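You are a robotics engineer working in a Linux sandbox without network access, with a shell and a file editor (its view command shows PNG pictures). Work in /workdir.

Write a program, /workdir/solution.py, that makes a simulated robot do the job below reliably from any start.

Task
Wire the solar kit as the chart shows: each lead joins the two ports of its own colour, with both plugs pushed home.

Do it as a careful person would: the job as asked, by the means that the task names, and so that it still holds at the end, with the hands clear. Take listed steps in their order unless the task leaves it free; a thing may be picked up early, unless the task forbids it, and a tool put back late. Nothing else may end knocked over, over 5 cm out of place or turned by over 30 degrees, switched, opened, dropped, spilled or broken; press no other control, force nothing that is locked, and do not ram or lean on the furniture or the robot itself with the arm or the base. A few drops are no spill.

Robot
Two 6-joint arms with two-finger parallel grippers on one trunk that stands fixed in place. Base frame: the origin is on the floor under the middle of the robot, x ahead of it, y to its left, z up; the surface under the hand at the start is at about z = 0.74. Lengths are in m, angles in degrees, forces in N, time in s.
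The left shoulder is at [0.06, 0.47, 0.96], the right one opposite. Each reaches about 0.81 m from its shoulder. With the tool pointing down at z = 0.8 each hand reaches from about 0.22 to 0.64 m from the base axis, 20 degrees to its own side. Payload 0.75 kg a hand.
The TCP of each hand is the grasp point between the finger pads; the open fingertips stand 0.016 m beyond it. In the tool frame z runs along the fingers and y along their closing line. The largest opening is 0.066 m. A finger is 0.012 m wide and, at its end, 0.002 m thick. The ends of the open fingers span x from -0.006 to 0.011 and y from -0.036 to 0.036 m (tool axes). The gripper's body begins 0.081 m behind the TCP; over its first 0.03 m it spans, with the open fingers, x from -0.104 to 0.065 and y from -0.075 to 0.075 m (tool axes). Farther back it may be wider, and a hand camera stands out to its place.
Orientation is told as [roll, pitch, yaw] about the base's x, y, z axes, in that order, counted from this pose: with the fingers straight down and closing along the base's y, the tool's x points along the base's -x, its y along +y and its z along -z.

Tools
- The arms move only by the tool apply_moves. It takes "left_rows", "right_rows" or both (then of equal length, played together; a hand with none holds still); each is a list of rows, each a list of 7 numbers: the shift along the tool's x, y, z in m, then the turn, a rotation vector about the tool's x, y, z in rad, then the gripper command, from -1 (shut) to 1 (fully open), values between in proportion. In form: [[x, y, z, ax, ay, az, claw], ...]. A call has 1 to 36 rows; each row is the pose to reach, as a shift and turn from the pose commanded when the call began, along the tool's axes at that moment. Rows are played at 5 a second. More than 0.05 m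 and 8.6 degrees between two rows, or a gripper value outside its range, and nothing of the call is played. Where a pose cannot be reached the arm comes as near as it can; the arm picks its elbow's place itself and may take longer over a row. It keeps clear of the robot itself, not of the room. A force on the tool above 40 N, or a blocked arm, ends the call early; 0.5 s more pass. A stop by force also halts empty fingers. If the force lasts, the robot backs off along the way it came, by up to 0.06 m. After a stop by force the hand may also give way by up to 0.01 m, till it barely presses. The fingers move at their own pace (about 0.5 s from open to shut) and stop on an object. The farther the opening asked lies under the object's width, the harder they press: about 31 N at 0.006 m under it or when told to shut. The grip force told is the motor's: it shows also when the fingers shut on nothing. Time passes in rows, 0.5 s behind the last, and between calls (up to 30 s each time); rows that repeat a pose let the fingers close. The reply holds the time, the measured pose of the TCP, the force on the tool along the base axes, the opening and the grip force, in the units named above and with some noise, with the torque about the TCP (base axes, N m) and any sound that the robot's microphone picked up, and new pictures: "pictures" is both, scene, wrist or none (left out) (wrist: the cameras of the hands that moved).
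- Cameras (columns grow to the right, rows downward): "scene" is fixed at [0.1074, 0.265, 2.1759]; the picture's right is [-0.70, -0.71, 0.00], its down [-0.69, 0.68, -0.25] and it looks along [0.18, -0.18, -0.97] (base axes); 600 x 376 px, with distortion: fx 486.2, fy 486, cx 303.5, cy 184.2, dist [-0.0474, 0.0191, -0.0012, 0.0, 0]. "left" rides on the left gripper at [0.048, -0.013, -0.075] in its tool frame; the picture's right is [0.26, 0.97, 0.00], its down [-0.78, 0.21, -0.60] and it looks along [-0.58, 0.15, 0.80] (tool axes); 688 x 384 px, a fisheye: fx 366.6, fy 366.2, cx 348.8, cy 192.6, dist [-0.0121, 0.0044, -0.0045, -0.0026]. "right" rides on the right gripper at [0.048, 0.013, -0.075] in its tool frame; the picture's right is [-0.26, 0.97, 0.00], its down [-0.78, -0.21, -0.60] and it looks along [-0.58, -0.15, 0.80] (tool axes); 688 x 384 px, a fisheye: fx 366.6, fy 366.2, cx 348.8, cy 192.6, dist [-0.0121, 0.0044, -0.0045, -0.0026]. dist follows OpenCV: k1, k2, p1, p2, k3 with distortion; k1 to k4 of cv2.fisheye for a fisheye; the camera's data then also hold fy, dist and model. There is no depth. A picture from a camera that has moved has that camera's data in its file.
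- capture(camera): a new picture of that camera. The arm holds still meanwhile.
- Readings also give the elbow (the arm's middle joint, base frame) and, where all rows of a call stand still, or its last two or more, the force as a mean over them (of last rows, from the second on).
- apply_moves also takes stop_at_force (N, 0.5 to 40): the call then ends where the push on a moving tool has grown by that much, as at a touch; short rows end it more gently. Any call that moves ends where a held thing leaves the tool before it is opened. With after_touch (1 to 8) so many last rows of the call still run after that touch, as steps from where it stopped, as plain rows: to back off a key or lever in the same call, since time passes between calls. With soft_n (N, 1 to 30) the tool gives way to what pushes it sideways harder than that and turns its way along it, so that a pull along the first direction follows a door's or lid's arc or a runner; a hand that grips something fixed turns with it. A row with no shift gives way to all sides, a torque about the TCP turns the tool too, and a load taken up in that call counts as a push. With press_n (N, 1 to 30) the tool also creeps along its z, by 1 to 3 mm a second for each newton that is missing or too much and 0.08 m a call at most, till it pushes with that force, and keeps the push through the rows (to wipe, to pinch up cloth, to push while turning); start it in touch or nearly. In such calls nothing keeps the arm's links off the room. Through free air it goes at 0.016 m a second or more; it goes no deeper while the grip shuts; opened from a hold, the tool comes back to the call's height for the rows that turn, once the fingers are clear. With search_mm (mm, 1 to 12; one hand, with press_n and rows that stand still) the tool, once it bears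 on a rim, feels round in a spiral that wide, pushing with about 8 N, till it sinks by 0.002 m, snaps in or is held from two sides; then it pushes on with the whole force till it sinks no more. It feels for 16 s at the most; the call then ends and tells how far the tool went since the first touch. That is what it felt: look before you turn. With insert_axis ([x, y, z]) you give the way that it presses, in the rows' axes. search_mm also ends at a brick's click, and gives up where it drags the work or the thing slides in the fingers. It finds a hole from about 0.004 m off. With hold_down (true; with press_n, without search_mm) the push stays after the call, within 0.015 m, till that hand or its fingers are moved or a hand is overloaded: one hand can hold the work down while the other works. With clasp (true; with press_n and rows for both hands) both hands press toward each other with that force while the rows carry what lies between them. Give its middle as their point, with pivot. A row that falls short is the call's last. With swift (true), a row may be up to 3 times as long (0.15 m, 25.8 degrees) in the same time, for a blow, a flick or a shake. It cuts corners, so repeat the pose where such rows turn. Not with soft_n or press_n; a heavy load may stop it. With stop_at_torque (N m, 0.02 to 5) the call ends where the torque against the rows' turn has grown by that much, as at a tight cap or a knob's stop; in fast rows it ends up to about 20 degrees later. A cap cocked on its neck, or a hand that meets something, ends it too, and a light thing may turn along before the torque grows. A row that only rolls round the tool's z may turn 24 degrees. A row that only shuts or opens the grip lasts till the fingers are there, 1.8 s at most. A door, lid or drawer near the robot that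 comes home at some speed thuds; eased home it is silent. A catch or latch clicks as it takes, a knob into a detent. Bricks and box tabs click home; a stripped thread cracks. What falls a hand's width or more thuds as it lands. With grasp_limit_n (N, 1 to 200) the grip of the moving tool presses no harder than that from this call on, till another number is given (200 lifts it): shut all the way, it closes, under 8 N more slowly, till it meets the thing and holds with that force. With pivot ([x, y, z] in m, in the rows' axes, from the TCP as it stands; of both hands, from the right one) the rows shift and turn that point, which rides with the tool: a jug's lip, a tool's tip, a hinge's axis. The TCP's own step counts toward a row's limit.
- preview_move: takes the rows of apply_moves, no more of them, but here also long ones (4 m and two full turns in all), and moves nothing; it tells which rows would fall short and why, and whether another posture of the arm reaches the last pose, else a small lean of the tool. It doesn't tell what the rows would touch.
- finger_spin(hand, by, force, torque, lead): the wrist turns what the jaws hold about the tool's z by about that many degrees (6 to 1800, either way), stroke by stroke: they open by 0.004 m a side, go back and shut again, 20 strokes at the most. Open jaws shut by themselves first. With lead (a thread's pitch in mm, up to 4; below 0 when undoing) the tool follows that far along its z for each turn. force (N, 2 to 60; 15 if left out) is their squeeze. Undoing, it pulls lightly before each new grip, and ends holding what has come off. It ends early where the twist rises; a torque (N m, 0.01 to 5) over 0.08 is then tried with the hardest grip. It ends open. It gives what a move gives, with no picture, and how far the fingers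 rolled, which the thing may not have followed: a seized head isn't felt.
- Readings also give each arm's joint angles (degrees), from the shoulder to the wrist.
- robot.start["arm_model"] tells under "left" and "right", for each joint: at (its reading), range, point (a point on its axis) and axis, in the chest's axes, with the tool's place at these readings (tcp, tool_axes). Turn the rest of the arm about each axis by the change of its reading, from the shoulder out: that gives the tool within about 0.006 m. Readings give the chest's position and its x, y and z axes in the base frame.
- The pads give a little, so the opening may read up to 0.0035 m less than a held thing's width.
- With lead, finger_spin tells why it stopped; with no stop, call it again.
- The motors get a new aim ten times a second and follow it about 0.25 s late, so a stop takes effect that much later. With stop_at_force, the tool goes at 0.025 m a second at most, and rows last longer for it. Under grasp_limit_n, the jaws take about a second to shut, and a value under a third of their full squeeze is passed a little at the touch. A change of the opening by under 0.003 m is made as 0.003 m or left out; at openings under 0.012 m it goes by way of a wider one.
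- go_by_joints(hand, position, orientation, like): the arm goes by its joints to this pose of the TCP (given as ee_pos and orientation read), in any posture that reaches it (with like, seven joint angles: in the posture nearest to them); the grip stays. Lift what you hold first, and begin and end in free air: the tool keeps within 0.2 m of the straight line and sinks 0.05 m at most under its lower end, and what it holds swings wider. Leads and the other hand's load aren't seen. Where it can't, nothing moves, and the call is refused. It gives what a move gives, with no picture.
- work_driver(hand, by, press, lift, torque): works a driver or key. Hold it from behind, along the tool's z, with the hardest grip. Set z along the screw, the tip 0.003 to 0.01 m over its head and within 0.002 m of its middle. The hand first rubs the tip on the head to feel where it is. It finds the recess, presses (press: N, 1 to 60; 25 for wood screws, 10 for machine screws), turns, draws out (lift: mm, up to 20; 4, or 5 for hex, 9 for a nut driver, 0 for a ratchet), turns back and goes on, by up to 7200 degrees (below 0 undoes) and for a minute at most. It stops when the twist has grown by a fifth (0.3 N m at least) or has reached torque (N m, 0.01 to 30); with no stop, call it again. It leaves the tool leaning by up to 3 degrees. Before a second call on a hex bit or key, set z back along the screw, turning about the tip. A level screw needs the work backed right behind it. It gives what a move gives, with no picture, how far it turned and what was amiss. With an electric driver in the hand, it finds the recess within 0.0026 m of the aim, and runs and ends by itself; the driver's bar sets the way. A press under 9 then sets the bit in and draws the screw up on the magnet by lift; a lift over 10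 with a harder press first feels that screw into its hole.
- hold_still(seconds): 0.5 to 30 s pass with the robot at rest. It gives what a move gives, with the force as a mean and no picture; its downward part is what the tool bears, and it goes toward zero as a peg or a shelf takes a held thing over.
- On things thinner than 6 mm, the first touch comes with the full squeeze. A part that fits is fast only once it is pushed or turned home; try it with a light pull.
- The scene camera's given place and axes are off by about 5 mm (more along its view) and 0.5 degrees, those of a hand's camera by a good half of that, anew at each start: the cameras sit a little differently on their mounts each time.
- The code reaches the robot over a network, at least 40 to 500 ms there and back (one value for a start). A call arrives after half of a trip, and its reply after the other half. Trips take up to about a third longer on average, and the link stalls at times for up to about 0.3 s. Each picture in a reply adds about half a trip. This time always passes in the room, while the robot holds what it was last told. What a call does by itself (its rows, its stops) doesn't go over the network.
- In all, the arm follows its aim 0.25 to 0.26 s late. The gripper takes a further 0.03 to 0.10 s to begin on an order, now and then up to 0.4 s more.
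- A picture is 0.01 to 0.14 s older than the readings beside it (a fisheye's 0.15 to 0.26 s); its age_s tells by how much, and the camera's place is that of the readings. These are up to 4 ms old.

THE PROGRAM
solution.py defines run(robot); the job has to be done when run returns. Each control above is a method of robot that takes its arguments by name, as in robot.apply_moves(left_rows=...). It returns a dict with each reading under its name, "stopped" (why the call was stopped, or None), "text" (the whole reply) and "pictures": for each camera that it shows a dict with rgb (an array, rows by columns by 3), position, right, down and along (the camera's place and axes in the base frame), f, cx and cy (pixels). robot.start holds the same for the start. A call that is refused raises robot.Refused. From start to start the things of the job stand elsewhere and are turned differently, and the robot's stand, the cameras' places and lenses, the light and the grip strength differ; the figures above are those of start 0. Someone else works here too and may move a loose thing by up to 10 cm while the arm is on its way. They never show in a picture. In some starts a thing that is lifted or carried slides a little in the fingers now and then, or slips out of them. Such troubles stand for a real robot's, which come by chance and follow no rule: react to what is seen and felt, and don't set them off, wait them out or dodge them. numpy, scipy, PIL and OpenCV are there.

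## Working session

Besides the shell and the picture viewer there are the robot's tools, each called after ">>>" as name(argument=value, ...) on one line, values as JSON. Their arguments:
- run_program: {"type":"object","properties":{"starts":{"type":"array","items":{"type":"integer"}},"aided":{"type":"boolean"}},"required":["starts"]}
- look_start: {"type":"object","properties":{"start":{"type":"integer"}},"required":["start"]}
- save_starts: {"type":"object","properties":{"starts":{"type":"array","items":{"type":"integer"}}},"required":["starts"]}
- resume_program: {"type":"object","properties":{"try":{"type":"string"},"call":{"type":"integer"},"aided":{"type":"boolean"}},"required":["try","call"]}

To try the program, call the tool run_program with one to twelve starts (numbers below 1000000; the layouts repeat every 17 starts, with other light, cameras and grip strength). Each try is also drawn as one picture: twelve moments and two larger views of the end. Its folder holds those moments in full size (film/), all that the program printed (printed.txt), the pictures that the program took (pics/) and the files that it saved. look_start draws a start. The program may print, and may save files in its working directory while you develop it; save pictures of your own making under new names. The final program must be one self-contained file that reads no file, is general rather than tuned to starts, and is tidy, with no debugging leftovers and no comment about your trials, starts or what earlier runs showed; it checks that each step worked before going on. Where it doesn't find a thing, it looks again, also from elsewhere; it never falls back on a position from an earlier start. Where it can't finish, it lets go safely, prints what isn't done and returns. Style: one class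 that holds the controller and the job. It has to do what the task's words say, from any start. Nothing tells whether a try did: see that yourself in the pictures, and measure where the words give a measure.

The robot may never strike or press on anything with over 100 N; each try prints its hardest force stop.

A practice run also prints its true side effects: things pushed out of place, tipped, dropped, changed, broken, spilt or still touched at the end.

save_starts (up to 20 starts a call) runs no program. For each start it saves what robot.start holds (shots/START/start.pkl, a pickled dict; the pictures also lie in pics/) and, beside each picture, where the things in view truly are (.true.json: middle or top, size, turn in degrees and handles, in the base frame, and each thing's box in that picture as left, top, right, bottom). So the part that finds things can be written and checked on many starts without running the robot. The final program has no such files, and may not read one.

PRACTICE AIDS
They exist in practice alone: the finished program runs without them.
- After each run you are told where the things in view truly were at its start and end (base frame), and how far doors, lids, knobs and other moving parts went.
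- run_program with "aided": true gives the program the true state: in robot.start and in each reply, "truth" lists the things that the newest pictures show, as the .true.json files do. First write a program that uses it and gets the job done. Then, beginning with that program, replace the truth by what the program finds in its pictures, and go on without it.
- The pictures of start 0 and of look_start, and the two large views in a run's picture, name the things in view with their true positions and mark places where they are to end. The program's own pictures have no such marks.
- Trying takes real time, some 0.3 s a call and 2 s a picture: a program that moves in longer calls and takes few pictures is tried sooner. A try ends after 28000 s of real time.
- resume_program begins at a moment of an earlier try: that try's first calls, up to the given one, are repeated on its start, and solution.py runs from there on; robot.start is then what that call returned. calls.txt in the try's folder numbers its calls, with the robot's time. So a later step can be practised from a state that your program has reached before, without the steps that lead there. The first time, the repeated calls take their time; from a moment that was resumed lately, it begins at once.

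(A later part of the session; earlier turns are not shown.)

```bash
cd /workdir && sed -n 1,330p src/b_zjob.py
```

```text
    def survey_kit(self):
        """Look at the ports from many sides, which calibrates both arms, till all are known."""
        routes = {"left": STATIONS, "right": STATIONS[:1] + STATIONS[:0:-1]}
        for aside in (0.0, 0.025, -0.015):
            for stations in zip(*routes.values()):
                self.move({hand: [hand_pose((x, SIDE[hand] * (y + aside), z), lean,
                                            SIDE[hand] * yaw, SIDE[hand] * roll)]
                           for hand, (x, y, z, lean, yaw, roll) in zip(HANDS, stations)}, rest=2)
                for hand in HANDS:
                    self.look(hand, at_ports=True)
            sure = [port for colour in COLOURS for port in self.ports_of(colour) if port.seen > 1]
            if len(sure) == 2 * len(COLOURS):
                break
        if len(sure) < len(COLOURS):
            raise Trouble("the kit's ports were not found")
        self.plan_lanes(np.median([port.along for port in sure]))

    def plan_lanes(self, median):
        """Give each lead a lane on the table, in the order of the ports from the middle out."""
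        pairs = [sorted(self.ports_of(colour), key=lambda port: abs(port.along - median))
                 for colour in COLOURS if len(self.ports_of(colour)) == 2]
        self.middle = np.median([inner.along for inner, _ in pairs] or [median])
        taken = []
        for _, outer in sorted(pairs, key=lambda pair: abs(pair[1].along - self.middle)):
            side = np.sign(outer.along - self.middle)
            out = FIRST_LANE + LANE_WIDTH * taken.count(side)
            self.lanes[outer.colour] = self.middle + side * out
            self.whereabouts[outer.colour] = self.lane_place(self.lanes[outer.colour])[:3, 3]
            taken.append(side)

    def lane_place(self, along):
        """Where the plugs lie in a lane."""
        return self.face @ frame((-LANE_DEPTH, along, CORD_LYING - self.face[2, 3]))

    def ports_of(self, colour):
        """The two ports of a colour, from left to right."""
        ports = sorted((port for port in self.ports if port.colour == colour),
                       key=lambda port: -port.seen)
        return sorted(ports[:2], key=lambda port: -port.along)

    def home(self, port, roll=None):
        """The pose of a plug that is pushed home in a port."""
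        return self.face @ turned(port.roll if roll is None else roll, at=(-BODY[0], port.along, 0))

    def seated(self, colour):
        return [self.home(port) for port in self.ports_of(colour) if port.grip]

    # ------------------------------------------------------------ getting about

    def aloft(self, hand, pose):
        """The pose above this one in which a hand is clear of the table and the kit."""
        back, height = (0.09, CARRY_HEIGHT) if hand in self.held else (0.06, TRAVEL_HEIGHT)
        return nudged(pose, (min(self.face[0, 3] - back - pose[0, 3], 0), 0,
                             max(height - pose[2, 3], 0)))

    def make_room(self, hand, goals):
        other = HANDS[hand == "left"]
        if min(SIDE[hand] * (goal[1, 3] - self.goal[other][1, 3]) for goal in goals) < 0.38:
            self.park(other)

    def travel(self, hand, *goals):
        """Up, across and down to the goals, with the other hand out of the way."""
        self.make_room(hand, goals)
        self.lag[hand] = np.zeros(6)
        start = self.pose(hand)
        route = [shifted(start, z=-0.04)] if start[2, 3] < TABLE + 0.04 else []
        route += [self.aloft(hand, pose) for pose in (route[0] if route else start, goals[0])]
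        self.stroke(hand, *self.reachable(hand, route), *goals,
                    pace=0.027 if hand in self.held else 0.042)

    def approach(self, hand, grasp, opening):
        """Take the open fingers to a little short of a grasp."""
        self.opening[hand] = opening
        self.travel(hand, *self.reachable(hand, [shifted(grasp, z=-0.09)]), shifted(grasp, z=-0.05))
        self.settle(hand)

    def park(self, hand):
        self.travel(hand, hand_pose((0.35, SIDE[hand] * 0.5, 0.92), 0))

    # ------------------------------------------------------------ finding leads and plugs

    def sweep(self):
        """Look over the whole table with both hands, and trace the leads on it."""
        self.opening = dict.fromkeys(HANDS, FULL_OPENING)
        self.lag = {hand: np.zeros(6) for hand in HANDS}
        self.move({hand: self.reachable(hand, [raised(self.aloft(hand, self.goal[hand]), 0.02)])
                   for hand in HANDS}, pace=0.042)
        views = []
        for y in SWEEP[::1 if sum(goal[1, 3] for goal in self.goal.values()) > 0 else -1]:
            self.move({hand: [hand_pose((0.35, y + 0.33 * side, 1.04), -15, -90 * side)]
                       for hand, side in SIDE.items()}, pace=0.042, rest=2)
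            views += [self.look(hand) for hand in HANDS]
        self.trace(views)

    def trace(self, views):
        places = table_places(np.zeros(2), 1.0, self.face[0, 3])
        labels = fused_labels(views, places)
        self.litter, self.leads = places[labels >= 0], {}
        for colour in self.lanes:
            anchors = [shifted(home, -BODY[0] - SLEEVE_LENGTH)[:3, 3] for home in self.seated(colour)]
            lead = len(anchors) < 2 and trace_lead(colour, places, labels, (anchors + [None])[0])
            if lead:
                self.leads[colour] = lead
                self.whereabouts[colour] = lead.points[lead.along < 0.01].mean(0)

    def scan(self, colour, slant):
        """Look down on where a lead's loose plugs last were, and tell those that are seen."""
        place, options = self.whereabouts[colour], []
        for hand, yaw, back in product(HANDS, (0, -20, 20, -40, 40), (0.07, 0.10, 0.04)):
            pose = shifted(hand_pose((*place[:2], LYING), 0, yaw), back, -SIDE[hand] * 0.02, -0.17)
            pose[0, 3] = np.clip(pose[0, 3], 0.26, self.face[0, 3] - 0.1)
            cost = abs(yaw - slant) / 100 + 8 * abs(back - 0.07) - SIDE[hand] * place[1]
            options.append((self.margin(hand, pose) < 3, cost, hand, pose))
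        *_, hand, pose = min(options, key=lambda option: option[:2])
        self.opening[hand] = FULL_OPENING
        self.travel(hand, pose)
        plugs = find_plugs(self.look(hand), colour, self.face[0, 3], self.seated(colour))
        if plugs:
            self.whereabouts[colour] = np.mean([plug.pose[:3, 3] for plug in plugs], 0)
        return plugs

    def find(self, colour):
        """The loose plugs of a lead; where one is missing, it is sought from elsewhere."""
        wanted, found = 2 - len(self.seated(colour)), []
        for slant in (0, -30, 30):
            place, plugs = self.whereabouts[colour], self.scan(colour, slant)
            if np.linalg.norm(self.whereabouts[colour] - place) > 0.06:
                plugs = self.scan(colour, slant) or plugs
            found += [plug for plug in plugs
                      if all(distance(plug.pose, other.pose) > 0.012 for other in found)]
            if len(found) >= wanted:
                break
            if not found and slant == 0:
                self.sweep()
        return sorted(found, key=lambda plug: -plug.score)[:wanted]

    # ------------------------------------------------------------ laying leads out

    def cord_grips(self, lead, whole):
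        """The best ways to grip a cord: in its middle to move the whole lead, else near a plug."""
        amiss = np.abs(lead.along - (HALF_LEAD if whole else 0.08))
        near = np.flatnonzero(amiss < amiss.min() + 0.05)
        near = near[::1 + len(near) // 50]
        spots = cord_poses(lead.points, lead.points[near])
        costs = (300 if whole else 100) * amiss[near]
        costs += 0.25 * covered(spots, self.litter, 0.012, 0.012, 0.017)
        costs += 15 * covered(spots, self.bad_spots, 0.015, 0.015, 0.015)
        costs += 500 * (0.045 - distance_matrix(spots[:, :3, 3], lead.buried)).clip(0).sum(1)
        ways = np.array(list(product(range(-45, 46, 15), (0, -15, 15, -30, 30), (0, -12, 12))))
        costs = costs[:, None] - costs.min() + np.abs(ways) @ (0.08, 0.12, 0.3)
        for hand, yaw in product(HANDS, (-90, 90)):
            turns = [turned(yaw=180 * (abs(heading(spot) - yaw) > 90)) for spot in spots]
            grasps = (spots @ turns)[:, None] @ [cord_hold(*way) for way in ways]
            margin = self.margin_along(hand, shifted(grasps, z=-0.05), grasps)
            worth = np.where(margin > 2, np.minimum(margin, 10) - costs, -np.inf)
            index, way = np.unravel_index(worth.argmax(), worth.shape)
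            along, spot = lead.along[near[index]], spots[index]
            offsets = lead.points - spot[:3, 3]
            ahead = whole | (lead.along < along) & (np.linalg.norm(offsets, axis=1) < 0.03)
            course = np.angle(offsets[ahead].sum(0) @ (1, 1j, 0), deg=True)
            if worth.max() > -np.inf:
                yield Record(hand=hand, lead=lead, spot=spot, grasp=grasps[index, way],
                             pinch=turned(yaw=course, at=spot[:3, 3]), worth=worth.max(),
                             length=HALF_LEAD + 0.025 if whole else along + 0.035)

    def carries(self, grip, places, costs):
        """Ways to lift a gripped cord and to draw its plugs down onto each of these places.

        The lead turns with the hand, which leans over only as far as its reach demands."""
        def steps(shares):
            return np.array([frame(grip.length * np.array([x, 0, z])) for x, z in shares])

        laying = shifted(places, 0.025 - 0.92 * grip.length, 0, 0.012)[:, None] @ steps(LAYING)
        pinches = np.hstack([[grip.pinch @ steps(LIFTING)] * len(places), laying])
        if grip.lead.anchor is not None:
            offsets = pinches[..., :3, 3] - grip.lead.anchor
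            taut = (np.linalg.norm(offsets, axis=-1) + grip.length - 0.035 - LEAD_REACH).clip(0)
            pinches[..., :3, 3] -= taut[..., None] * unit(offsets)
            costs = costs + 500 * taut[:, len(LIFTING):].max(1)
        leans = np.array(list(product(range(-60, 61, 12), range(-30, 31, 10))))
        holds = np.array([turned(*lean) for lean in leans]) @ inverse(grip.pinch) @ grip.grasp
        poses = pinches[:, :, None] @ holds
        margin = self.margin(grip.hand, poses)
        worth = np.where(margin > 2, np.minimum(margin, 6) - np.hypot(*leans.T) / 4, -np.inf)
        for options, worths, cost in zip(poses, worth, costs):
            route = options[np.arange(len(options)), worths.argmax(1)]
            swing = np.abs(np.diff(self.posture(grip.hand, [grip.grasp, *route]), axis=0)).max()
            if worths.max(1).min() > -np.inf and swing < np.pi:
                yield Record(grip=grip, route=route,
                             worth=grip.worth + worths.max(1).mean() - cost - 2 * swing)

    def lane_carries(self, lead, urge=0):
        """Ways to take a whole lead to its lane or, while that cannot be, to a free one."""
        lane = self.lanes[lead.colour]
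        out = FIRST_LANE + LANE_WIDTH * np.arange(4)
        lanes = self.middle + np.r_[-out, 0, out]
        places = np.array([self.lane_place(along) for along in lanes])
        others = self.litter[KDTree(lead.points).query(self.litter)[0] > 0]
        now, amiss = lead.points[:, 1].mean(), np.abs(lanes - lane)
        taken = np.abs(lanes[:, None] - list(self.lanes.values())).min(1) < 0.01
        costs = (amiss > 0.01) * (90 - urge + 30 * taken + 60 * (np.abs(lanes - now) < 0.04))
        costs = costs + 40 * (amiss - abs(now - lane)) + 15 * len(lead.buried)
        costs += 0.5 * covered(places, others, HALF_LEAD, 0.03, 0.045)
        return [way for grip in self.cord_grips(lead, True)
                for way in self.carries(grip, places, costs)]

    def plug_carries(self, lead, port):
        """Ways to take one plug by its cord to a clear place, from which it can go to the port."""
        now = self.whereabouts[lead.colour]
        yaws = (0, -30, 30, -60, 60)
        places = np.array([turned(yaw=yaw, at=(x, y, CORD_LYING)) for yaw in yaws
                           for x in self.face[0, 3] - np.arange(0.09, 0.24, 0.025)
                           for y in np.arange(-0.55, 0.56, 0.02) if abs(y - now[1]) < 0.3])
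        costs = 0.25 * covered(places, self.litter, 0.045, 0.035, 0.03)
        costs += 30 * np.linalg.norm(places[:, :3, 3] - now, axis=1) + 8 * np.abs(places[:, 1, 0])
        for swing in (-15, 15):
            grips = self.direct_grips(places @ turned(yaw=swing, at=(0, 0, LYING - CORD_LYING)), port)
            costs -= np.max([grip.worth for grip in grips] + [np.full(len(places), -60)], 0) / 2
        if lead.anchor is not None:
            away = np.linalg.norm(places[:, :3, 3] - lead.anchor, axis=1)
            costs += 500 * (away - LEAD_REACH + 0.12).clip(0)
        best = costs.argsort()[:30]
        return [way for grip in self.cord_grips(lead, False)
                for way in self.carries(grip, places[best], costs[best])]

    def carry(self, way):
        """Pinch a cord on the table, lift it till its plugs hang free, and lay it down."""
        grip, hand, colour = way.grip, way.grip.hand, way.grip.lead.colour
        self.bad_spots = np.vstack([self.bad_spots, grip.spot[:3, 3]])
        self.make_room(hand, way.route)
        self.approach(hand, grip.grasp, CORD_OPENING)
        places = table_places(grip.spot[:3, 3], 0.018, self.face[0, 3], 0.001)
        points, seen = places[labels_at(self.look(hand), places) == LABEL[colour]], grip.spot
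        if len(points) < 15:
            raise Trouble(f"the {colour} cord is not where it was")
        for _ in range(3):
            seen, = cord_poses(points, [seen[:3, 3]])
        across = grip.spot[:3, 1]
        grasp = nudged(grip.grasp, across * (across @ (seen - grip.spot)[:3, 3]))
        self.close_in(hand, raised(grasp, -0.001))
        if not 0.001 < self.reading[hand + "_opening"] < 0.005:
            raise Trouble(f"the fingers did not get the {colour} cord alone")
        self.held[hand] = Record(colour=colour, grasp=grasp)
        self.lag[hand] = np.zeros(6)
        lifting, (above, *laying, end) = np.split(way.route, [len(LIFTING)])
        for goals in (lifting, [above]):
            self.stroke(hand, *goals, pace=0.02)
            if self.reading[hand + "_opening"] < 0.001:
                raise Trouble(f"the {colour} cord has slipped out")
        self.move({hand: []}, rest=3)
        self.stroke(hand, *laying)
        self.settle(hand, 0.6)
        self.stroke(hand, end)
        self.let_go(hand)
        self.bad_spots = self.bad_spots[:-1]

    def is_in_lane(self, lead):
        depth, along, _ = carried(inverse(self.lane_place(self.lanes[lead.colour])), lead.points).T
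        return np.percentile(np.abs(along), 95) < 0.07 and np.median(depth[lead.along < 0.01]) > -0.08

    def in_the_way(self, lead):
        """The colours of the other leads that lie in this one's lane."""
        lane = self.lane_place(self.lanes[lead.colour])[None]
        return [other.colour for other in self.leads.values()
                if other is not lead and covered(lane, other.points, HALF_LEAD, 0.03, 0.045) > 30]

    def sort_leads(self):
        """Lay each lead in its lane, so that no cord is later drawn over a loose plug."""
        tries = dict.fromkeys(self.lanes, 0)
        for _ in range(3 * len(self.lanes)):
            self.sweep()
            waiting = [lead for lead in self.leads.values()
                       if tries[lead.colour] < 5 and not self.is_in_lane(lead)]
            jams = [self.in_the_way(lead) for lead in waiting]
            ways = [way for lead in waiting for way in self.lane_carries(
                lead, max([50 / len(jam) ** 0.5 for jam in jams if lead.colour in jam] + [0]))]
            if not ways:
                break
            way = max(ways, key=lambda way: way.worth - 5 * tries[way.grip.lead.colour])
            tries[way.grip.lead.colour] += 1
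            self.attempt(self.carry, way)

    def rearrange(self, port, whole):
        """Lay a lead, or one plug of it, so that a hand can take that plug to the port."""
        self.sweep()
        lead = self.leads.get(port.colour)
        if not lead:
            raise Trouble(f"the {port.colour} lead was not found")
        ways = self.lane_carries(lead) if whole else self.plug_carries(lead, port)
        if not ways:
            raise Trouble(f"no hand can take the {port.colour} cord")
        self.carry(max(ways, key=lambda way: way.worth))
        self.sweep()

    # ------------------------------------------------------------ planning a plug's way

    def roll_for(self, hand, hold, port):
        """The roll about the pin that suits the arm best at a port, and its worth."""
        rolls = np.arange(-30, 31, 10)
        homes = np.array([self.home(port, roll) for roll in rolls])
        margin = self.margin_along(hand, shifted(homes, -0.085) @ hold, homes @ hold)
        pushing = joint_margin(self.arm[hand], self.posture(hand, shifted(homes, 0.015) @ hold))
        margin = np.minimum(margin, pushing)
        worth = np.where(margin > 3, np.minimum(margin, 12) - 0.15 * np.abs(rolls), -np.inf)
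        return rolls[worth.argmax()], worth.max()

    def direct_grips(self, poses, port):
        """Grips that take plugs at these poses into the port. A plug gripped askew lines up."""
        grips = []
        for hand, lean in product(HANDS, LEANS):
            hold = hand_pose(GRIP_POINT, lean)
            _, onward = self.roll_for(hand, hand_pose(GRIP_POINT, lean - 2), port)
            for twist in (0, -9, 9) if onward > -np.inf else ():
                grasp = poses @ turned(yaw=twist) @ hold
                margin = self.margin_along(hand, shifted(grasp, z=-0.05), grasp)
                worth = onward + np.minimum(margin, 10) - 0.15 * abs(lean - 44) - 0.4 * abs(twist)
                grips.append(Record(hand=hand, hold=hold, twist=twist,
                                    worth=np.where(margin > 2, worth, -np.inf)))
        return grips

    def shut_in(self, plug):
        """Whether the kit or a seated plug leaves the fingers no room at a lying plug."""
        behind = shifted(plug.pose, -0.02)[:2, 3]
        return carried(inverse(self.face), plug.pose[:3, 3])[0] > -0.018 or any(
            np.linalg.norm(shifted(self.home(port), -0.02)[:2, 3] - behind) < 0.035
            for port in self.ports if port.grip)

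    def choose(self, plugs, ports, most_crowding):
        """A plug to take next, its port and its grip; None where no plug can be taken.
```

```bash
cd /workdir && sed -n 331,620p src/b_zjob.py
```

```text
        The outer plug goes first only if its cord then keeps clear of the inner one."""
        side = np.sign(self.lanes[ports[0].colour] - self.middle)
        pairs = list(zip(sorted(plugs, key=lambda plug: side * plug.pose[1, 3]),
                         sorted(ports, key=lambda port: side * port.along)))
        if len(pairs) == 2 and side * (pairs[1][1].along - pairs[0][0].pose[1, 3]) > 0.035:
            pairs.reverse()
        for plug, port in pairs:
            grips = [grip for grip in self.direct_grips(plug.pose, port) if grip.worth > -np.inf]
            if grips and plug.crowding < most_crowding and not self.shut_in(plug):
                return plug, port, max(grips, key=lambda grip: grip.worth)
        return None

    # ------------------------------------------------------------ handling a plug

    def close_in(self, hand, grasp):
        """Bring the open fingers down along their own line, and shut them."""
        for back in (0.026, 0.010, 0):
            self.stroke(hand, shifted(grasp, z=-back))
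            self.settle(hand, 0.6)
        self.set_fingers(hand, 0.0)

    def take(self, hand, plug, hold, askew=np.eye(4)):
        """Grip a plug by its sides. Tells whether it sits squarely between the fingers."""
        self.snapped = False
        self.close_in(hand, plug.pose @ askew @ hold)
        if self.reading[hand + "_opening"] < 0.003:
            raise Trouble(f"the fingers missed the {plug.colour} plug")
        if not 0.0115 < self.reading[hand + "_opening"] < 0.0145:
            self.set_fingers(hand, NARROW_OPENING)
            return False
        found = (inverse(plug.pose) @ self.pose(hand))[:3, 3] * (1, 0, 1)
        self.held[hand] = Record(colour=plug.colour, grasp=self.pose(hand),
                                 hold=hand_pose(found, lean_of(hold)))
        return True

    def pick(self, plug, grip):
        """Look at a lying plug from close by and grip it; one on its edge is gripped aslant."""
        hand = grip.hand
        grasp = turned(yaw=heading(plug.pose) + grip.twist, at=plug.pose[:3, 3]) @ grip.hold
        self.approach(hand, grasp, NARROW_OPENING + 0.0004 * abs(grip.twist))
        seen = best_fit(self.look(hand), plug.colour, plug.pose, DOUBT_LYING,
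                        propped(plug.pose, plug.eye), DOUBT_PROPPED)
        if seen.score < 0.5:
            raise Trouble(f"the {plug.colour} plug is not where it was")
        seen.pose = turned(yaw=heading(seen.pose), at=seen.pose[:3, 3])
        seen.pose[2, 3] = max(seen.pose[2, 3], LYING)
        for tilt in (0, -22, 22):
            askew = turned(tilt, 0, grip.twist, (0, 0, 0.003 * bool(tilt)))
            if not tilt or self.margin(hand, seen.pose @ askew @ grip.hold) > 0:
                if self.take(hand, seen, grip.hold, askew):
                    return
        raise Trouble(f"the {plug.colour} plug does not lie flat and free")

    def held_pose(self, hand):
        return self.pose(hand) @ inverse(self.held[hand].hold)

    def measure_hold(self, hand):
        """Look how the plug sits in the fingers."""
        held = self.held[hand]
        if self.reading[hand + "_opening"] < 0.008:
            raise Trouble(f"the {held.colour} plug has slipped out")
        view = self.look(hand, at_ports=True)
        square = hand_pose(held.hold[:3, 3] * (1, 0, 1), lean_of(held.hold))
        plug = fit_held(view, held.colour, self.pose(hand) @ inverse(square))
        hold = inverse(plug.pose) @ self.pose(hand)
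        if not (plug.score > 0.5 and 22 < lean_of(hold) < 55
                and -0.005 < carried(hold, FINGERTIP)[0] < BODY[0]):
            raise Trouble(f"the {held.colour} plug has slipped")
        held.hold = hold

    def let_go(self, hand):
        """Open the fingers and draw them back along their own line."""
        self.set_fingers(hand, NARROW_OPENING)
        self.held.pop(hand, None)
        away = [shifted(self.pose(hand), z=-0.055), raised(self.pose(hand), 0.04)]
        self.move({hand: self.reachable(hand, away)[:1]}, pace=0.015, rest=1)

    def put_back(self, hand):
        """Take what a hand holds straight off the kit, and down to where it was picked up."""
        pose, grasp = self.pose(hand), self.held[hand].grasp
        self.stroke(hand, nudged(pose, (self.aloft(hand, pose) - pose)[:3, 3] * (1, 0, 0)))
        self.travel(hand, raised(grasp, 0.025))
        self.settle(hand)
        self.stroke(hand, raised(grasp, 0.004))
        self.whereabouts[self.held[hand].colour] = grasp[:3, 3]

    # ------------------------------------------------------------ pushing a plug home

    def pin_at(self, hand, port):
        """How far the held pin is short of home, and how far across the port's axis."""
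        x, *across = carried(inverse(self.home(port)) @ self.held_pose(hand), PIN_TIP) - PIN_TIP
        return -x, np.array(across)

    def holding(self, hand, port, short, across=(0, 0)):
        """The tool's pose that holds the plug there."""
        return shifted(self.home(port), -short, *across) @ self.held[hand].hold

    def press(self, hand, port, short, across, force):
        """Push along the pin, by aiming each soft joint as far on as that force bends it."""
        arm, (ahead, aside) = self.arm[hand], self.face[:3, :2].T
        angles = solve_joints(arm, self.holding(hand, port, short, across))
        lever = levers(arm, angles, carried(self.held_pose(hand), PIN_TIP))
        waist = force * lever[0] @ ahead
        excess = waist - np.clip(waist, -MOST_WAIST_TORQUE, MOST_WAIST_TORQUE)
        load = force * ahead - aside * excess / (lever[0] @ aside)
        return self.move({hand: [tool_at(arm, angles + lever @ load / JOINT_STIFFNESS)]}, 0.008, 1)

    def line_up(self, hand, port, aim):
        """Bring the pin into the port's mouth in ever shorter strokes."""
        for count, (short, share) in enumerate(APPROACH + 2 * APPROACH[-1:], 1):
            self.stroke(hand, self.holding(hand, port, short, aim), pace=0.009)
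            self.settle(hand, share)
            short, across = self.pin_at(hand, port)
            if count >= len(APPROACH) and np.linalg.norm(across - aim) < 0.0013:
                break
        if short > 2 * PIN_DEPTH or np.linalg.norm(across - aim) > 0.003:
            raise Trouble(f"something holds the {port.colour} plug back")
        outward = (SIDE[hand] * 0.0008, 0)
        self.stroke(hand, self.holding(hand, port, PIN_DEPTH - 0.001, aim + outward))

    def push(self, hand, port, aim, patience):
        """Push ever harder till the plug snaps in. A pin on the rim gets only so much force.

        The push tends to tip the plug's rear up, so the hand is held down against that."""
        start, (short, across) = None, self.pin_at(hand, port)
        for force in () if self.snapped else PUSH_FORCES:
            steer = aim + (across - aim) * (0.5, -0.5) - (0, 0.0005)
            free = self.press(hand, port, short - 0.001, steer, force)
            before, (short, across) = short, self.pin_at(hand, port)
            start = short if start is None else start
            on_rim = force >= patience and short > max(PIN_DEPTH - 0.002, start - 0.002)
            bound = before - short < 0.0004 and np.linalg.norm(self.reading[hand + "_force"]) > 34
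            if self.snapped or not free or on_rim or bound or across[1] - aim[1] > 0.003:
                break
        self.press(hand, port, short, across, 0)
        return self.snapped

    def draw_out(self, hand, port):
        """Pull the held plug back, ever harder, till its pin is clear of the port."""
        for force in PULL_FORCES:
            self.press(hand, port, self.pin_at(hand, port)[0] + 0.003, (0, 0), -force)
            if self.reading[hand + "_opening"] < 0.008:
                break
            if self.pin_at(hand, port)[0] > 2 * PIN_DEPTH:
                port.grip, port.home, self.snapped = None, False, False
                return self.stroke(hand, self.holding(hand, port, 0.05), pace=0.015)
        self.leave(hand, port)
        raise Trouble(f"the {port.colour} plug would not come out")

    def insert(self, hand, port):
        """Line the held plug up with the port and push it in; after a miss, try beside it."""
        held, misses = self.held[hand], []
        port.roll, _ = self.roll_for(hand, held.hold, port)
        for patience in (16, 16, 20, 20, 26, 26):
            before = self.holding(hand, port, 0.085)
            self.travel(hand, raised(shifted(before, 0.012), 0.02), raised(before, -0.01))
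            self.settle(hand)
            self.measure_hold(hand)
            port.roll, worth = self.roll_for(hand, held.hold, port)
            if worth == -np.inf:
                raise Trouble(f"the {held.colour} plug sits badly in the fingers")
            aim = next_aim(misses)
            self.line_up(hand, port, aim)
            misses.append(self.pin_at(hand, port)[1])
            if self.push(hand, port, aim, patience) or self.pin_at(hand, port)[0] < PIN_DEPTH / 2:
                return self.leave(hand, port)
            self.draw_out(hand, port)
        raise Trouble(f"the {held.colour} plug did not find its hole")

    def leave(self, hand, port):
        """Let go of a plug in its port, and see that it stays. It may snap in only then."""
        held = self.held[hand]
        port.grip = Record(hand=hand, hold=hand_pose(GRIP_POINT, lean_of(held.hold)),
                           grasp=held.grasp)
        self.let_go(hand)
        port.home = self.snapped
        self.check(port)

    def check(self, port):
        """Look whether a plug is in the port, and how deep; in doubt, look from farther off."""
        hand, home, fits = port.grip.hand, self.home(port), []
        while True:
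            view = self.look(hand)
            fits.append(best_fit(view, port.colour, home, DOUBT_SEATED, [shifted(home, -0.005)],
                                 DOUBT_SEATED))
            bare = any(np.linalg.norm(ring.place - carried(home, (BODY[0], 0, 0))) < 0.015
                       for ring in find_rings(view, self.face))
            if bare or fits[-1].score > 0.5 or len(fits) > 1:
                break
            self.stroke(hand, raised(self.pose(hand), 0.04))
        plug = max(fits, key=lambda fit: fit.score)
        if bare or plug.score < 0.33:
            self.whereabouts[port.colour] = shifted(home, -0.04)[:3, 3]
            port.grip, port.home = None, False
            raise Trouble(f"a {port.colour} plug has come out")
        short = -(inverse(home) @ plug.pose)[0, 3]
        port.home &= short < 0.003 or plug.score < 0.5
        return Record(colour=port.colour, pose=shifted(home, -np.clip(short, 0, PIN_DEPTH)))

    def inspect(self, port):
        """Go to a seated plug and look at it."""
        self.approach(port.grip.hand, shifted(self.home(port) @ port.grip.hold, z=-0.005),
                      NARROW_OPENING)
        return self.check(port)

    def push_again(self, port):
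        """A plug that is gripped askew binds in its port; a new grip frees it."""
        hand = port.grip.hand
        if not self.take(hand, self.inspect(port), port.grip.hold):
            self.let_go(hand)
            raise Trouble(f"a cord is in the way of the {port.colour} plug")
        self.held[hand].grasp = port.grip.grasp
        if self.push(hand, port, np.zeros(2), 20):
            return self.leave(hand, port)
        self.draw_out(hand, port)
        self.insert(hand, port)

    # ------------------------------------------------------------ the job

    def advance(self, colour, setbacks):
        """Push one plug of a lead home or, where none can be taken, lay the lead better."""
        ports = [port for port in self.ports_of(colour) if not port.home]
        for port in ports:
            if port.grip:
                return self.push_again(port)
        plugs = self.find(colour) if setbacks % 4 != 3 else []
        choice = self.choose(plugs, ports, 0.2 + 0.15 * setbacks)
        if not choice or len(plugs) < len(ports) and not setbacks:
            return self.rearrange(ports[0], whole=len(ports) == 2 and setbacks % 3 != 1)
        plug, port, grip = choice
        self.pick(plug, grip)
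        for mate in plugs:
            if mate is not plug:
                self.whereabouts[colour] = mate.pose[:3, 3]
        self.insert(grip.hand, port)

    def attempt(self, step, *arguments):
        """Do a step; if it goes wrong, set down what the hands hold and open them."""
        try:
            step(*arguments)
        except Trouble as trouble:
            print(trouble)
            for hand in HANDS:
                with suppress(Trouble):
                    if hand in self.held and self.reading[hand + "_opening"] > 0.001:
                        self.put_back(hand)
                with suppress(Trouble):
                    if self.opening[hand] < CORD_OPENING:
                        self.let_go(hand)
            self.held.clear()

    def plugs_home(self, colour):
        return sum(port.home for port in self.ports_of(colour))

    def wire(self, colour):
        setbacks = 0
        for _ in range(10):
            before = self.plugs_home(colour)
            if before == 2:
                break
            self.attempt(self.advance, colour, setbacks)
            setbacks = 0 if self.plugs_home(colour) > before else setbacks + 1

    def wire_all(self):
        """Wire the leads from the middle out, look at every plug again, and mend what is amiss."""
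        for _ in range(3):
            for colour in self.lanes:
                self.wire(colour)
            for port in sorted(self.ports, key=lambda port: port.along):
                if port.grip:
                    self.attempt(self.inspect, port)
            if all(self.plugs_home(colour) == 2 for colour in self.lanes):
                break

    def run(self):
        self.attempt(self.survey_kit)
        if self.lanes:
            self.attempt(self.sort_leads)
            self.wire_all()
            for hand in HANDS:
                self.attempt(self.park, hand)
        left = [colour for colour in COLOURS if self.plugs_home(colour) < 2]
        print("Not wired: " + ", ".join(left) if left else "All leads are wired.")


def run(robot):
    SolarKitWiring(robot).run()
```

```bash
cd /workdir && cat src/z_dev.py; cat build.sh; cat dev/sum.sh; cat dev/cords.py; ls dev; ls runs | tail -20
```

```text
# ======================= development wrapper
import pickle as _pickle, time as _time, traceback as _tb, sys as _sys, os as _os
np.set_printoptions(linewidth=220,suppress=True,precision=1)
_LOG=dict(calls=[],views=[],fits=[],events=[])
_print=print; _files={}
def _file(name,mode):
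    if name not in _files: _files[name]=open(name,mode)
    return _files[name]
def print(*a): _print(*a,file=_file('log.txt','w'),flush=True)
class _Abort(Exception): pass
class _Robot:
    def __init__(s,r): s.r=r; s.start=r.start; s.Refused=r.Refused; s.n=0; s.truth=[]
    def __getattr__(s,name):
        f=getattr(s.r,name)
        def call(**k):
            try: rep=f(**k)
            finally: s.n+=1
            s.truth=rep.get('truth',[])
            _LOG['calls'].append((name,k,{'n':s.n,**{a:b for a,b in rep.items() if a!='pictures'}}))
            if name=='capture':
                p=rep['pictures'][k['camera']]
                f2=_file('pics.pkl','wb'); _LOG.setdefault('index',{})[s.n]=f2.tell()
                _pickle.dump(dict(p,rgb=cv2.imencode('.png',np.asarray(p['rgb'],np.uint8))[1],truth=s.truth),f2); f2.flush()
            return rep
        return call
def _say(w,*a): print('%3d %5.0f'%(w.robot.n,w.reading['t']),*a)
def _extra(r): return [l.replace('the force on the tool passed its limit at','force').split('(the read')[0].split('; the comm')[0][:90] for l in r['text'].split('\n') if not l.startswith(('left_','right_','t:','chest','left joints','right joints','stops so far','taken','truth'))] or ''
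def _wrap(name,before=None,after=None):
    if not hasattr(SolarKitWiring,name): return
    f=getattr(SolarKitWiring,name)
    def g(w,*a,**k):
        if before: before(w,*a,**k)
        r=f(w,*a,**k)
        if after: after(w,r,*a,**k)
        return r
    setattr(SolarKitWiring,name,g)
def _callers():
    f=_sys._getframe(2); out=[]
    while f:
        if not f.f_code.co_name.startswith(('_','<')) and f.f_code.co_name not in ('g','move','stroke'): out.append(f.f_code.co_name)
        f=f.f_back
    return out
def _state(w,hand):
    m=gap(w.goal[hand],w.pose(hand)); r=w.reading
    return '%s P%s miss%s F%s op %.1f'%(hand[0],(w.pose(hand)[:3,3]*1000).round(),m[:3]*1000,np.round(r[hand+'_force']),r[hand+'_opening']*1000)
def _view(w,v,hand,*a,**k):
    v.n=w.robot.n; v.tool=w.pose(hand)
    _LOG['views'].append({k:x for k,x in vars(v).items() if k in ('n','hand','pose','read','joints','lens','focal','middle','tool')})
    _LOG['views'][-1].update(caller=_callers()[0],face=w.face,seated=[(p.colour,w.home(p)) for p in w.ports if p.grip])
_wrap('look',after=_view)
def _moved(w,ok,goals,*a,**k):
    caller=_callers()[0]
    for hand in goals:
        if caller=='line_up' and hand in w.held:
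            s,c=w.pin_at(hand,w._port); w._trail.append('%.1f(%.1f,%.1f)'%(s*1000,*(c*1000)))
        if caller!='press' and (not ok or caller in _VERBOSE or _extra(w.reading)): _say(w,'    ',caller,_state(w,hand),_extra(w.reading))
_VERBOSE={'set_fingers'}
_wrap('move',after=_moved)
def _pressed(w,r,hand,port,short,across,force):
    s,c=w.pin_at(hand,port); t=w.reading['text']
    w._trail.append('F%d:%.1f(%.1f,%.1f)[%.0f]%s'%(force,s*1000,*(c*1000),np.linalg.norm(w.reading[hand+'_force']),_extra(w.reading)))
    if force==0: _say(w,'     push',' '.join(w._trail[3:] if w._trail[0][0]!='F' else w._trail)); w._trail=[]
_wrap('press',after=_pressed)
def _logfit(name):
    f=globals()[name]
    def g(view,colour,guess,*a,**k):
        r=f(view,colour,guess,*a,**k); caller=_sys._getframe(1).f_code.co_name
        if caller in ('best_fit','<genexpr>','fit_held'): return r
        _LOG['fits'].append(dict(n=getattr(view,'n',None) or _W.robot.n,caller=caller,colour=colour,guess=guess,pose=r.pose,score=r.score))
        if caller!='find_plugs':
            d=gap(inverse(guess)@r.pose,np.eye(4)); print('%3d       '%_W.robot.n,'    fit',caller,colour,'%.2f'%r.score,d[:3]*1000,np.degrees(d[3:]),_true(r))
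        return r
    globals()[name]=g
_logfit('fit_plug'); _logfit('best_fit'); _logfit('fit_held')
def _true(p):
    T=[t for t in _W.robot.truth if t['name']==p.colour+' plug']
    if not T: return ''
    t=min(T,key=lambda t:np.linalg.norm(t['centre']-p.pose[:3,3])); return 'true%s yaw%+.0f tilt%d'%(((t['centre']-p.pose[:3,3])*1000).round(),(t['yaw']-heading(p.pose))%180-90,t['tilt'])
_pp=lambda p:'%s(%.0f,%.0f,%.0f)%.2f/%.2f'%(p.colour[:3],p.pose[0,3]*1000,p.pose[1,3]*1000,heading(p.pose),p.score,getattr(p,'crowding',0))
_lean=lambda h:np.degrees(np.arctan2(h[0,2],-h[2,2]))
_wrap('scan',after=lambda w,plugs,colour,slant:_say(w,'  scan',colour,slant,(w.whereabouts[colour][:2]*1000).round(),' '.join(map(_pp,plugs))))
_wrap('pick',before=lambda w,p,g,*a,**k:_say(w,'PICK',g.hand,_pp(p),'lean %.0f twist %d worth %.1f'%(_lean(g.hold),g.twist,g.worth)))
def _traced(w,r,views):
    _LOG['events'].append(dict(kind='sweep',n=w.robot.n,views=[v.n for v in views],leads={c:vars(l) for c,l in w.leads.items()}))
    _say(w,'  sweep',' '.join('%s(%.0f,%.0f|%.0f%s)'%(c[:3],*(w.whereabouts[c][:2]*1000),l.along.max()*1000,'*'*bool(w.is_in_lane(l))+'<'*len(l.buried)) for c,l in w.leads.items()))
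_wrap('trace',after=_traced)
def _carry(w,way):
    g=way.grip; _save(w)
    _LOG['events'].append(dict(kind='carry',n=w.robot.n,hand=g.hand,colour=g.lead.colour,spot=g.spot,grasp=g.grasp,route=way.route))
    _say(w,'CARRY',g.hand,g.lead.colour,'at',(g.spot[:2,3]*1000).round(),'%.0f'%heading(g.pinch),'len %.0f'%(g.length*1000),'to',(way.route[-1][:2,3]*1000).round(),'worth %.1f/%.1f'%(g.worth,way.worth))
_wrap('carry',before=_carry)
_wrap('rearrange',before=lambda w,port,whole:_say(w,'REARRANGE',port.colour,whole))
_wrap('put_back',before=lambda w,hand:_say(w,'PUT BACK',hand))
def _ins(w,hand,port):
    w._port=port; w._trail=[]; _say(w,'INSERT',hand,port.colour,'%.0f'%(port.along*1000),'roll %.0f worth %.1f'%w.roll_for(hand,w.held[hand].hold,port))
_wrap('insert',before=_ins)
def _again(word):
    def f(w,port): w._port=port; w._trail=[]; _say(w,word,port.colour)
    return f
_wrap('push_again',before=_again('AGAIN'))
def _drawn(w,*a): _say(w,'     DRAW',' '.join(w._trail)); w._trail=[]
_wrap('draw_out',after=_drawn)
_wrap('leave',after=lambda w,r,hand,port,*a:_say(w,'WIRED' if port.home else 'STARTED' if port.grip else 'EMPTY',port.colour))
def _sorted(w,*a): w._sorted=True
_wrap('wire_all',before=_sorted)
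def _held_picture(w,r,hand,port,*a):
    if r and _HELD_PICTURE:
        v=w.look(hand); _LOG['events'].append(dict(kind='snap',n=w.robot.n,hand=hand,colour=port.colour,home=w.home(port),tool=w.pose(hand),hold=w.held[hand].hold))
_HELD_PICTURE=False
_wrap('push',after=_held_picture)
def _cal(w,*a):
    _say(w,'CAL',len(w.sightings),w.face[:3,3]*1000,'%.2f'%heading(w.face),' '.join('%s%d/%d'%(p.colour[:3],round(float(p.along)*1000),p.seen) for p in sorted(w.ports,key=lambda p:-p.along)))
_wrap('survey_kit',after=_cal)
def _save(w):
    if _SCENE: w.robot.capture(camera='scene')
    _pickle.dump({k:v for k,v in vars(w).items() if k not in ('robot','reading')},open('ck_%d.pkl'%w.robot.n,'wb'))
def _checkpoint(w,*a):
    _save(w); _say(w,'== ADVANCE',*a)
    w._steps=getattr(w,'_steps',0)+1
    if w._steps-1.5*sum(p.home for p in w.ports)>_PATIENCE: raise _Abort()
_SCENE=True; _PATIENCE=14
_wrap('advance',before=_checkpoint)
def run(robot):
    global _W
    t=_time.process_time(); print(_time.ctime()); _W=w=SolarKitWiring(_Robot(robot))
    if robot.start['t']>1:
        name=open('/workdir/dev/resume.txt').read().strip(); vars(w).update(_pickle.load(open(name,'rb'))); w._steps=1.5*sum(p.home for p in w.ports)
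        w.robot.n=int(name.split('ck_')[1][:-4])
    try: globals().get('experiment',(lambda w:(getattr(w,'_sorted',0) or w.attempt(w.sort_leads),w.wire_all(),w.park('left'),w.park('right'))) if w.ports else SolarKitWiring.run)(w)
    except Exception: print(_tb.format_exc())
    _cal(w); print(_time.ctime(),'cpu %.0f'%(_time.process_time()-t),'wired',sum(p.home for p in w.ports))
    _print('wired',sum(p.home for p in w.ports),'t %.0f'%w.reading['t'],'steps',getattr(w,'_steps',0))
    w.robot.capture(camera='scene')
    _LOG['end']=dict(face=w.face,errors=w.errors,ports=[vars(p) for p in w.ports],sightings=[vars(s) for s in w.sightings])
    _pickle.dump(_LOG,open('log.pkl','wb'))
#!/bin/sh
# usage: build.sh [extra files]   (no argument: the clean program)
cd /workdir && cat src/[ab]_*.py "$@" > solution.py && python -m py_compile solution.py && wc -l solution.py
#!/bin/sh
# sum.sh RUN... : only what is out of the ordinary
for r in "$@"; do echo "== $r"; python - runs/$r*/log.txt <<'PY'
import sys,re
L=open(sys.argv[1]).read().split('\n'); out=[]; carries=[]
for i,l in enumerate(L):
    s=l.replace('stopped in row','row').replace(' (left hand)','').replace(' (right hand)','')
    if ' CARRY ' in l and not any('ADVANCE' in x for x in L[:i]): p=l.split(); carries.append(p[3][0]+p[4][0].upper()+'>'+re.search(r'to \[\s*\S+\s+(\S+)\.\]',l).group(1)); continue
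    if ' INSERT ' in l: ins=' '.join(l.split()[3:6])
    if ' push ' in l:
        if 'snap' in l and 'force' not in l: continue
        out.append(l[:4]+ins+' '+' '.join(s.split()[3:][-9:])[-150:]); continue
    if re.match(r'\s*\d+\s+\d+ (WIRED|PICK|INSERT|== ADV|  scan|  sweep|CAL)',l) or ' fit ' in l or ' DRAW' in l or not l.strip() or l.startswith('Sat') and 'cpu' not in l or l.startswith('Sun') and 'cpu' not in l: continue
    if 'set_fingers' in l and "['" not in l and '["' not in l: continue
    out.append(re.sub(r'\s+',' ',s)[:170])
print(len(carries),' '.join(carries)); print('\n'.join(out))
PY
done
exec(open('/workdir/dev/env.py').read())
for name in sys.argv[1:]:
    R=Run(name); start=int(R.dir.split('start')[-1]); w=SolarKitWiring(Fake(start if start<37 else start%17)); w.errors=R.log['end']['errors']; w.face=R.log['end']['face']
    calls={c[2]['n']:c for c in R.log['calls']}
    for e in R.log['events']:
        if e['kind']!='carry': continue
        h=e['hand']; prev=None
        for n in range(e['n']+1,e['n']+12):
            if n not in calls or calls[n][0]!='apply_moves' or h+'_rows' not in calls[n][1]: continue
            w.reading={**w.reading,**calls[n][2]}; P=w.pose(h); op=w.reading[h+'_opening']; F=np.array(w.reading[h+'_force']); up=P[2,:3]
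            low=P[2,3]+0.016*up[2]+min(0.010*up[0],-0.002*up[0])-abs(up[1])*(op/2+0.0025)-TABLE
            if calls[n][1][h+'_rows'][0][6]==-1:
                st=re.search(r'limit at (\d+)',w.reading['text'])
                print('%2d %3d %s %s (%3.0f,%4.0f) lean %3.0f tilt %3.0f | before low %4.1f Fz %3.0f | after low %4.1f Fz %3.0f op %4.1f %s'%(start,n,h[0],e['colour'][:3],*P[:2,3]*1000,-np.degrees(np.arcsin(up[0])),np.degrees(np.arcsin(up[1])),prev[0]*1000,prev[1],low*1000,F[2],op*1000,st.group(1) if st else '')); break
            prev=(low,F[2])
a_head_v1.py
a_head_v4.py
a_plug_v3.py
a_plug_v4.py
amt.py
attempts.py
b_robot_v1.py
b_robot_v4.py
b_zjob_v1.py
b_zjob_v2.py
b_zjob_v3.py
b_zjob_v4.py
ba.py
ba_003_start3.pkl
base.py
base2.py
brief.sh
cal3.py
colstat.pkl
colstat.py
colstat2.pkl
colstat2.py
contact.py
cords.py
dry.py
env.py
err3.pkl
errfit.py
fitdev.py
fric.py
held.pkl
held.py
held_data.py
heldeval.py
kin.py
lib.py
m0.png
m1.png
m2.png
mask.png
mkstate.py
montage.py
newfit.py
o.png
o2.png
plan.py
plugfit.py
resume.txt
rings.py
s0_left.png
s0_right.png
s0_scene.png
scans.py
scenes.py
seq.py
sfm.py
sfm_003_start3.pkl
show.sh
sol.py
sol_019.py
sortsim.py
state.pkl
sum.sh
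sw.py
sweeps.py
t.py
t1.py
t2.py
t_cal.py
truth.py
v.png
x1.py
x2.py
x3.py
x4.py
x5.py
x6.py
x7.py
x_base.py
x_exp_v1.py
z_dev_v4.py
017_start11
017_start14
017_start26
017_start27
017_start29
017_start30
017_start32
017_start33
017_start36
017_start4
018_start11
018_start26
018_start32
018_start4
019_start11
019_start14
019_start26
019_start30
019_start32
019_start4
```

```bash
cd /workdir && dev/sum.sh 019_start4 019_start11 019_start26 019_start14 019_start30 2>&1 | cut -c1-200
```

```text
== 019_start4
12 rP>-487 lW>129 rO>6 rB>-367 lR>491 lR>487 lO>-116 rO>-127 lG>0 rG>-246 lY>374 lR>242
174 301 close_in l P[ 239. -118. 761.] miss[-1.6 -2.5 -3.4] F[-5. 12. 6.] op 15.5 ['left hand out of reach, approached as far as the arm can: row 1 (row 1: the arm would 
the left hand was stopped on its way
435 right orange 4 F26:-2.4(0.0,-0.0)[7]['heard: snap', 'row 3: force 40 N '] F0:-2.4(0.1,-0.1)[3]
492 left white 41 F26:-1.1(0.6,0.9)[3]['heard: snap', 'row 2: force 40 N '] F0:-1.1(0.5,0.7)[13]
728 right purple -102 15.8(1.0,-0.3) 12.8(0.8,-0.6) 9.7(0.9,-0.1) 7.6(-0.8,0.1) F7:6.4(-0.6,0.5)[18] F12:6.1(-0.1,0.2)[26] F16:6.0(-0.1,0.2)[30] F0:5.5(-1.0,0.1)[15]
All leads are wired.
Sat Jan 2 00:45:41 2027 cpu 93 wired 14
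== 019_start11
10 lG>476 lY>358 rB>-250 rP>-491 rW>118 rO>-130 rB>-372 lR>246 lG>-6 rG>-243
393 right orange -3 F12:3.5(-1.0,0.3)[31] F16:2.2(-1.1,0.6)[24] F20:2.4(-0.1,0.3)[5]['row 3: force 40 N '] F0:2.4(-0.1,0.2)[10]
396 691 STARTED orange
397 691 AGAIN orange
402 698 close_in r P[495. 3. 793.] miss[15.7 -8.6 1.2] F[2. 6. 1.] op 25.7 ['row 3: force 40 N ']
the right hand was stopped on its way
403 698 AGAIN orange
414 right orange -3 F12:6.4(-0.6,-0.1)[22] F16:6.4(-0.7,-0.0)[28] F20:6.8(-0.2,-0.1)[5]['row 3: force 40 N '] F0:6.7(-0.3,-0.1)[7]
433 right orange -3 F12:6.8(-0.3,0.1)[12] F16:5.9(-0.6,0.2)[40] F20:5.5(0.3,0.8)[9]['row 3: force 40 N '] F0:5.6(0.2,0.8)[19]
the orange plug has slipped
439 750 PUT BACK right
445 760 REARRANGE orange False
459 775 CARRY right orange at [ 358. -124.] 6 len 153 to [314. -70.] worth 10.0/33.3
595 989 REARRANGE green False
609 1003 CARRY right green at [ 386. -214.] 21 len 116 to [ 350. -110.] worth 10.0/34.4
All leads are wired.
Sat Jan 2 00:48:56 2027 cpu 103 wired 14
== 019_start26
10 rP>-489 rP>-487 rP>-489 lW>129 lG>-1 lY>362 lR>252 rO>-119 rB>-359 rG>-246
the fingers did not get the purple cord alone
 63 92 close_in r P[239. 106. 767.] miss[-4.8 8.9 -8.1] F[ -4. -11. 6.] op 15.9 ['right hand out of reach, approached as far as the arm can: row 1 (row 1: the arm would m
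the right hand was stopped on its way
150 258 let_go l P[255. -11. 795.] miss[ 6.4 -2.4 18.8] F[-3. 3. 1.] op 24.6 ['left hand out of reach, approached as far as the arm can: row 4 (row 4: joint 2 at its end'
359 right orange 1 F23:-1.1(0.3,0.6)[3]['heard: snap', 'row 3: force 40 N '] F0:-1.1(0.3,0.5)[23]
387 left white 186 F23:-0.9(0.5,1.2)[4]['heard: snap', 'row 3: force 40 N '] F0:-0.9(0.3,1.1)[13]
522 left red 73 F16:3.9(0.2,-0.2)[21] F20:3.0(0.0,-0.3)[26] F23:2.5(0.2,0.1)[2]['row 2: force 40 N '] F0:2.7(0.2,0.4)[4]
525 830 STARTED red
526 830 AGAIN red
592 right blue -336 F20:0.6(0.1,0.2)[28] F23:-0.7(0.0,0.5)[37] F26:-2.1(-0.4,0.5)[5]['row 2: force 40 N '] F0:-1.8(-0.4,0.7)[7]
595 926 STARTED blue
596 926 AGAIN blue
658 left yellow 109 F23:0.5(-0.6,0.4)[32] F26:-0.1(-0.7,0.7)[37] F29:-0.6(-0.2,1.5)[2]['row 2: force 40 N '] F0:-0.6(-0.3,1.3)[3]
661 1010 STARTED yellow
662 1010 AGAIN yellow
677 1030 REARRANGE purple True
691 1044 CARRY right purple at [ 236. -472.] -2 len 242 to [ 242. -489.] worth 5.8/8.4
All leads are wired.
Sat Jan 2 00:43:56 2027 cpu 87 wired 14
== 019_start14
11 lR>494 rO>-127 rP>-487 lW>123 rB>-357 lG>-1 rG>-247 lY>366 lY>372 lY>366 lR>242
the yellow cord is not where it was
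the yellow cord is not where it was
372 right orange 5 15.8(0.7,-0.2) 12.0(-0.9,-1.5) 10.1(1.2,0.4) 6.9(-1.3,-0.0) F7:5.8(-0.7,0.6)[12] F12:5.6(0.2,0.6)[12] F16:5.5(0.7,0.4)[28] F0:5.3(-0.8,0.4)[14]
528 left red 282 F26:-1.0(0.9,0.6)[2]['heard: snap', 'row 2: force 40 N '] F0:-1.1(0.9,0.7)[9]
612 right blue -332 F26:-1.8(1.4,-0.1)[36] F29:-1.9(0.1,0.2)[6]['row 2: force 40 N '] F0:-2.7(0.4,0.2)[16]['heard: snap']
618 1085 REARRANGE yellow True
632 1104 CARRY left yellow at [219. 416.] -17 len 242 to [243. 373.] worth 3.7/6.2
638 1117 set_fingers l P[224. 425. 757.] miss[ 0.8 -5.5 -3.4] F[-0. 2. 2.] op 8.8 ['row 1: force 53 N ']
the fingers did not get the yellow cord alone
745 right purple -406 F20:1.6(0.7,-0.2)[31] F23:0.7(0.9,-0.2)[38] F26:0.3(-0.1,0.3)[7]['row 2: force 40 N '] F0:0.3(-0.0,0.5)[11]
748 1290 STARTED purple
749 1290 AGAIN purple
All leads are wired.
Sat Jan 2 00:46:07 2027 cpu 85 wired 14
== 019_start30
17 rP>-486 lR>488 rO>-123 rB>-368 rB>-370 rB>-373 lW>126 lW>125 lY>118 lR>238 lY>480 lW>122 lW>128 lG>3 rG>-250 rG>-248 lY>364
125 259 set_fingers r P[ 249. -421. 758.] miss[ 3.2 2.8 -2.9] F[ 2. -1. 6.] op 9.5 ['row 1: force 64 N ']
the fingers did not get the blue cord alone
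147 299 set_fingers r P[ 262. -439. 758.] miss[ 2.4 5.1 -3.1] F[-0. 1. 0.] op 13.3 ['row 1: force 60 N ']
the fingers did not get the blue cord alone
the fingers did not get the white cord alone
the fingers did not get the white cord alone
417 862 set_fingers r P[239. -36. 760.] miss[-4.2 1. -2.7] F[-1. -1. -1.] op 7.6 ['row 1: force 43 N ']
the fingers did not get the green cord alone
619 right green -39 F23:-2.4(0.3,0.3)[4]['heard: snap', 'row 2: force 40 N '] F0:-2.4(0.3,0.3)[22]
725 right blue -75 16.5(0.6,-0.3) 12.1(-1.2,-0.2) 8.8(1.0,0.7) 7.0(-0.4,0.1) F7:6.5(-0.4,-0.3)[14] F12:6.1(-0.4,-0.5)[29] F16:5.9(-0.4,-0.9)[32] F0:6.3(0.1,-0.5)[4]
845 right purple -111 3) 12.5(-0.3,-0.6) 10.0(1.6,-0.2) 9.4(0.8,-0.2) 7.7(-0.1,-0.5) F7:6.8(-0.3,-0.3)[20] F12:6.8(-0.4,-0.4)[27] F16:6.6(-0.4,-0.6)[34] F0:6.2(0.1,-0.3)[5]
860 right purple -111 15.0(0.7,0.8) 11.8(0.9,0.8) 8.8(-0.2,1.2) 7.4(-0.0,0.7) F7:6.4(-0.3,0.4)[14] F12:6.2(-0.2,0.2)[23] F16:6.0(-0.2,0.1)[27] F0:5.9(0.2,0.3)[4]
877 right purple -111 F23:-1.2(-0.0,1.1)[4]['heard: snap', 'row 3: force 40 N '] F0:-1.2(0.1,1.2)[14]
906 right purple -415 F16:1.4(-0.1,0.6)[31] F20:-0.0(-0.3,1.1)[34] F23:-1.6(-0.0,1.4)[5]['row 2: force 40 N '] F0:-1.3(0.0,1.6)[8]
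909 1755 STARTED purple
910 1755 AGAIN purple
All leads are wired.
Sat Jan 2 00:54:05 2027 cpu 109 wired 14
```

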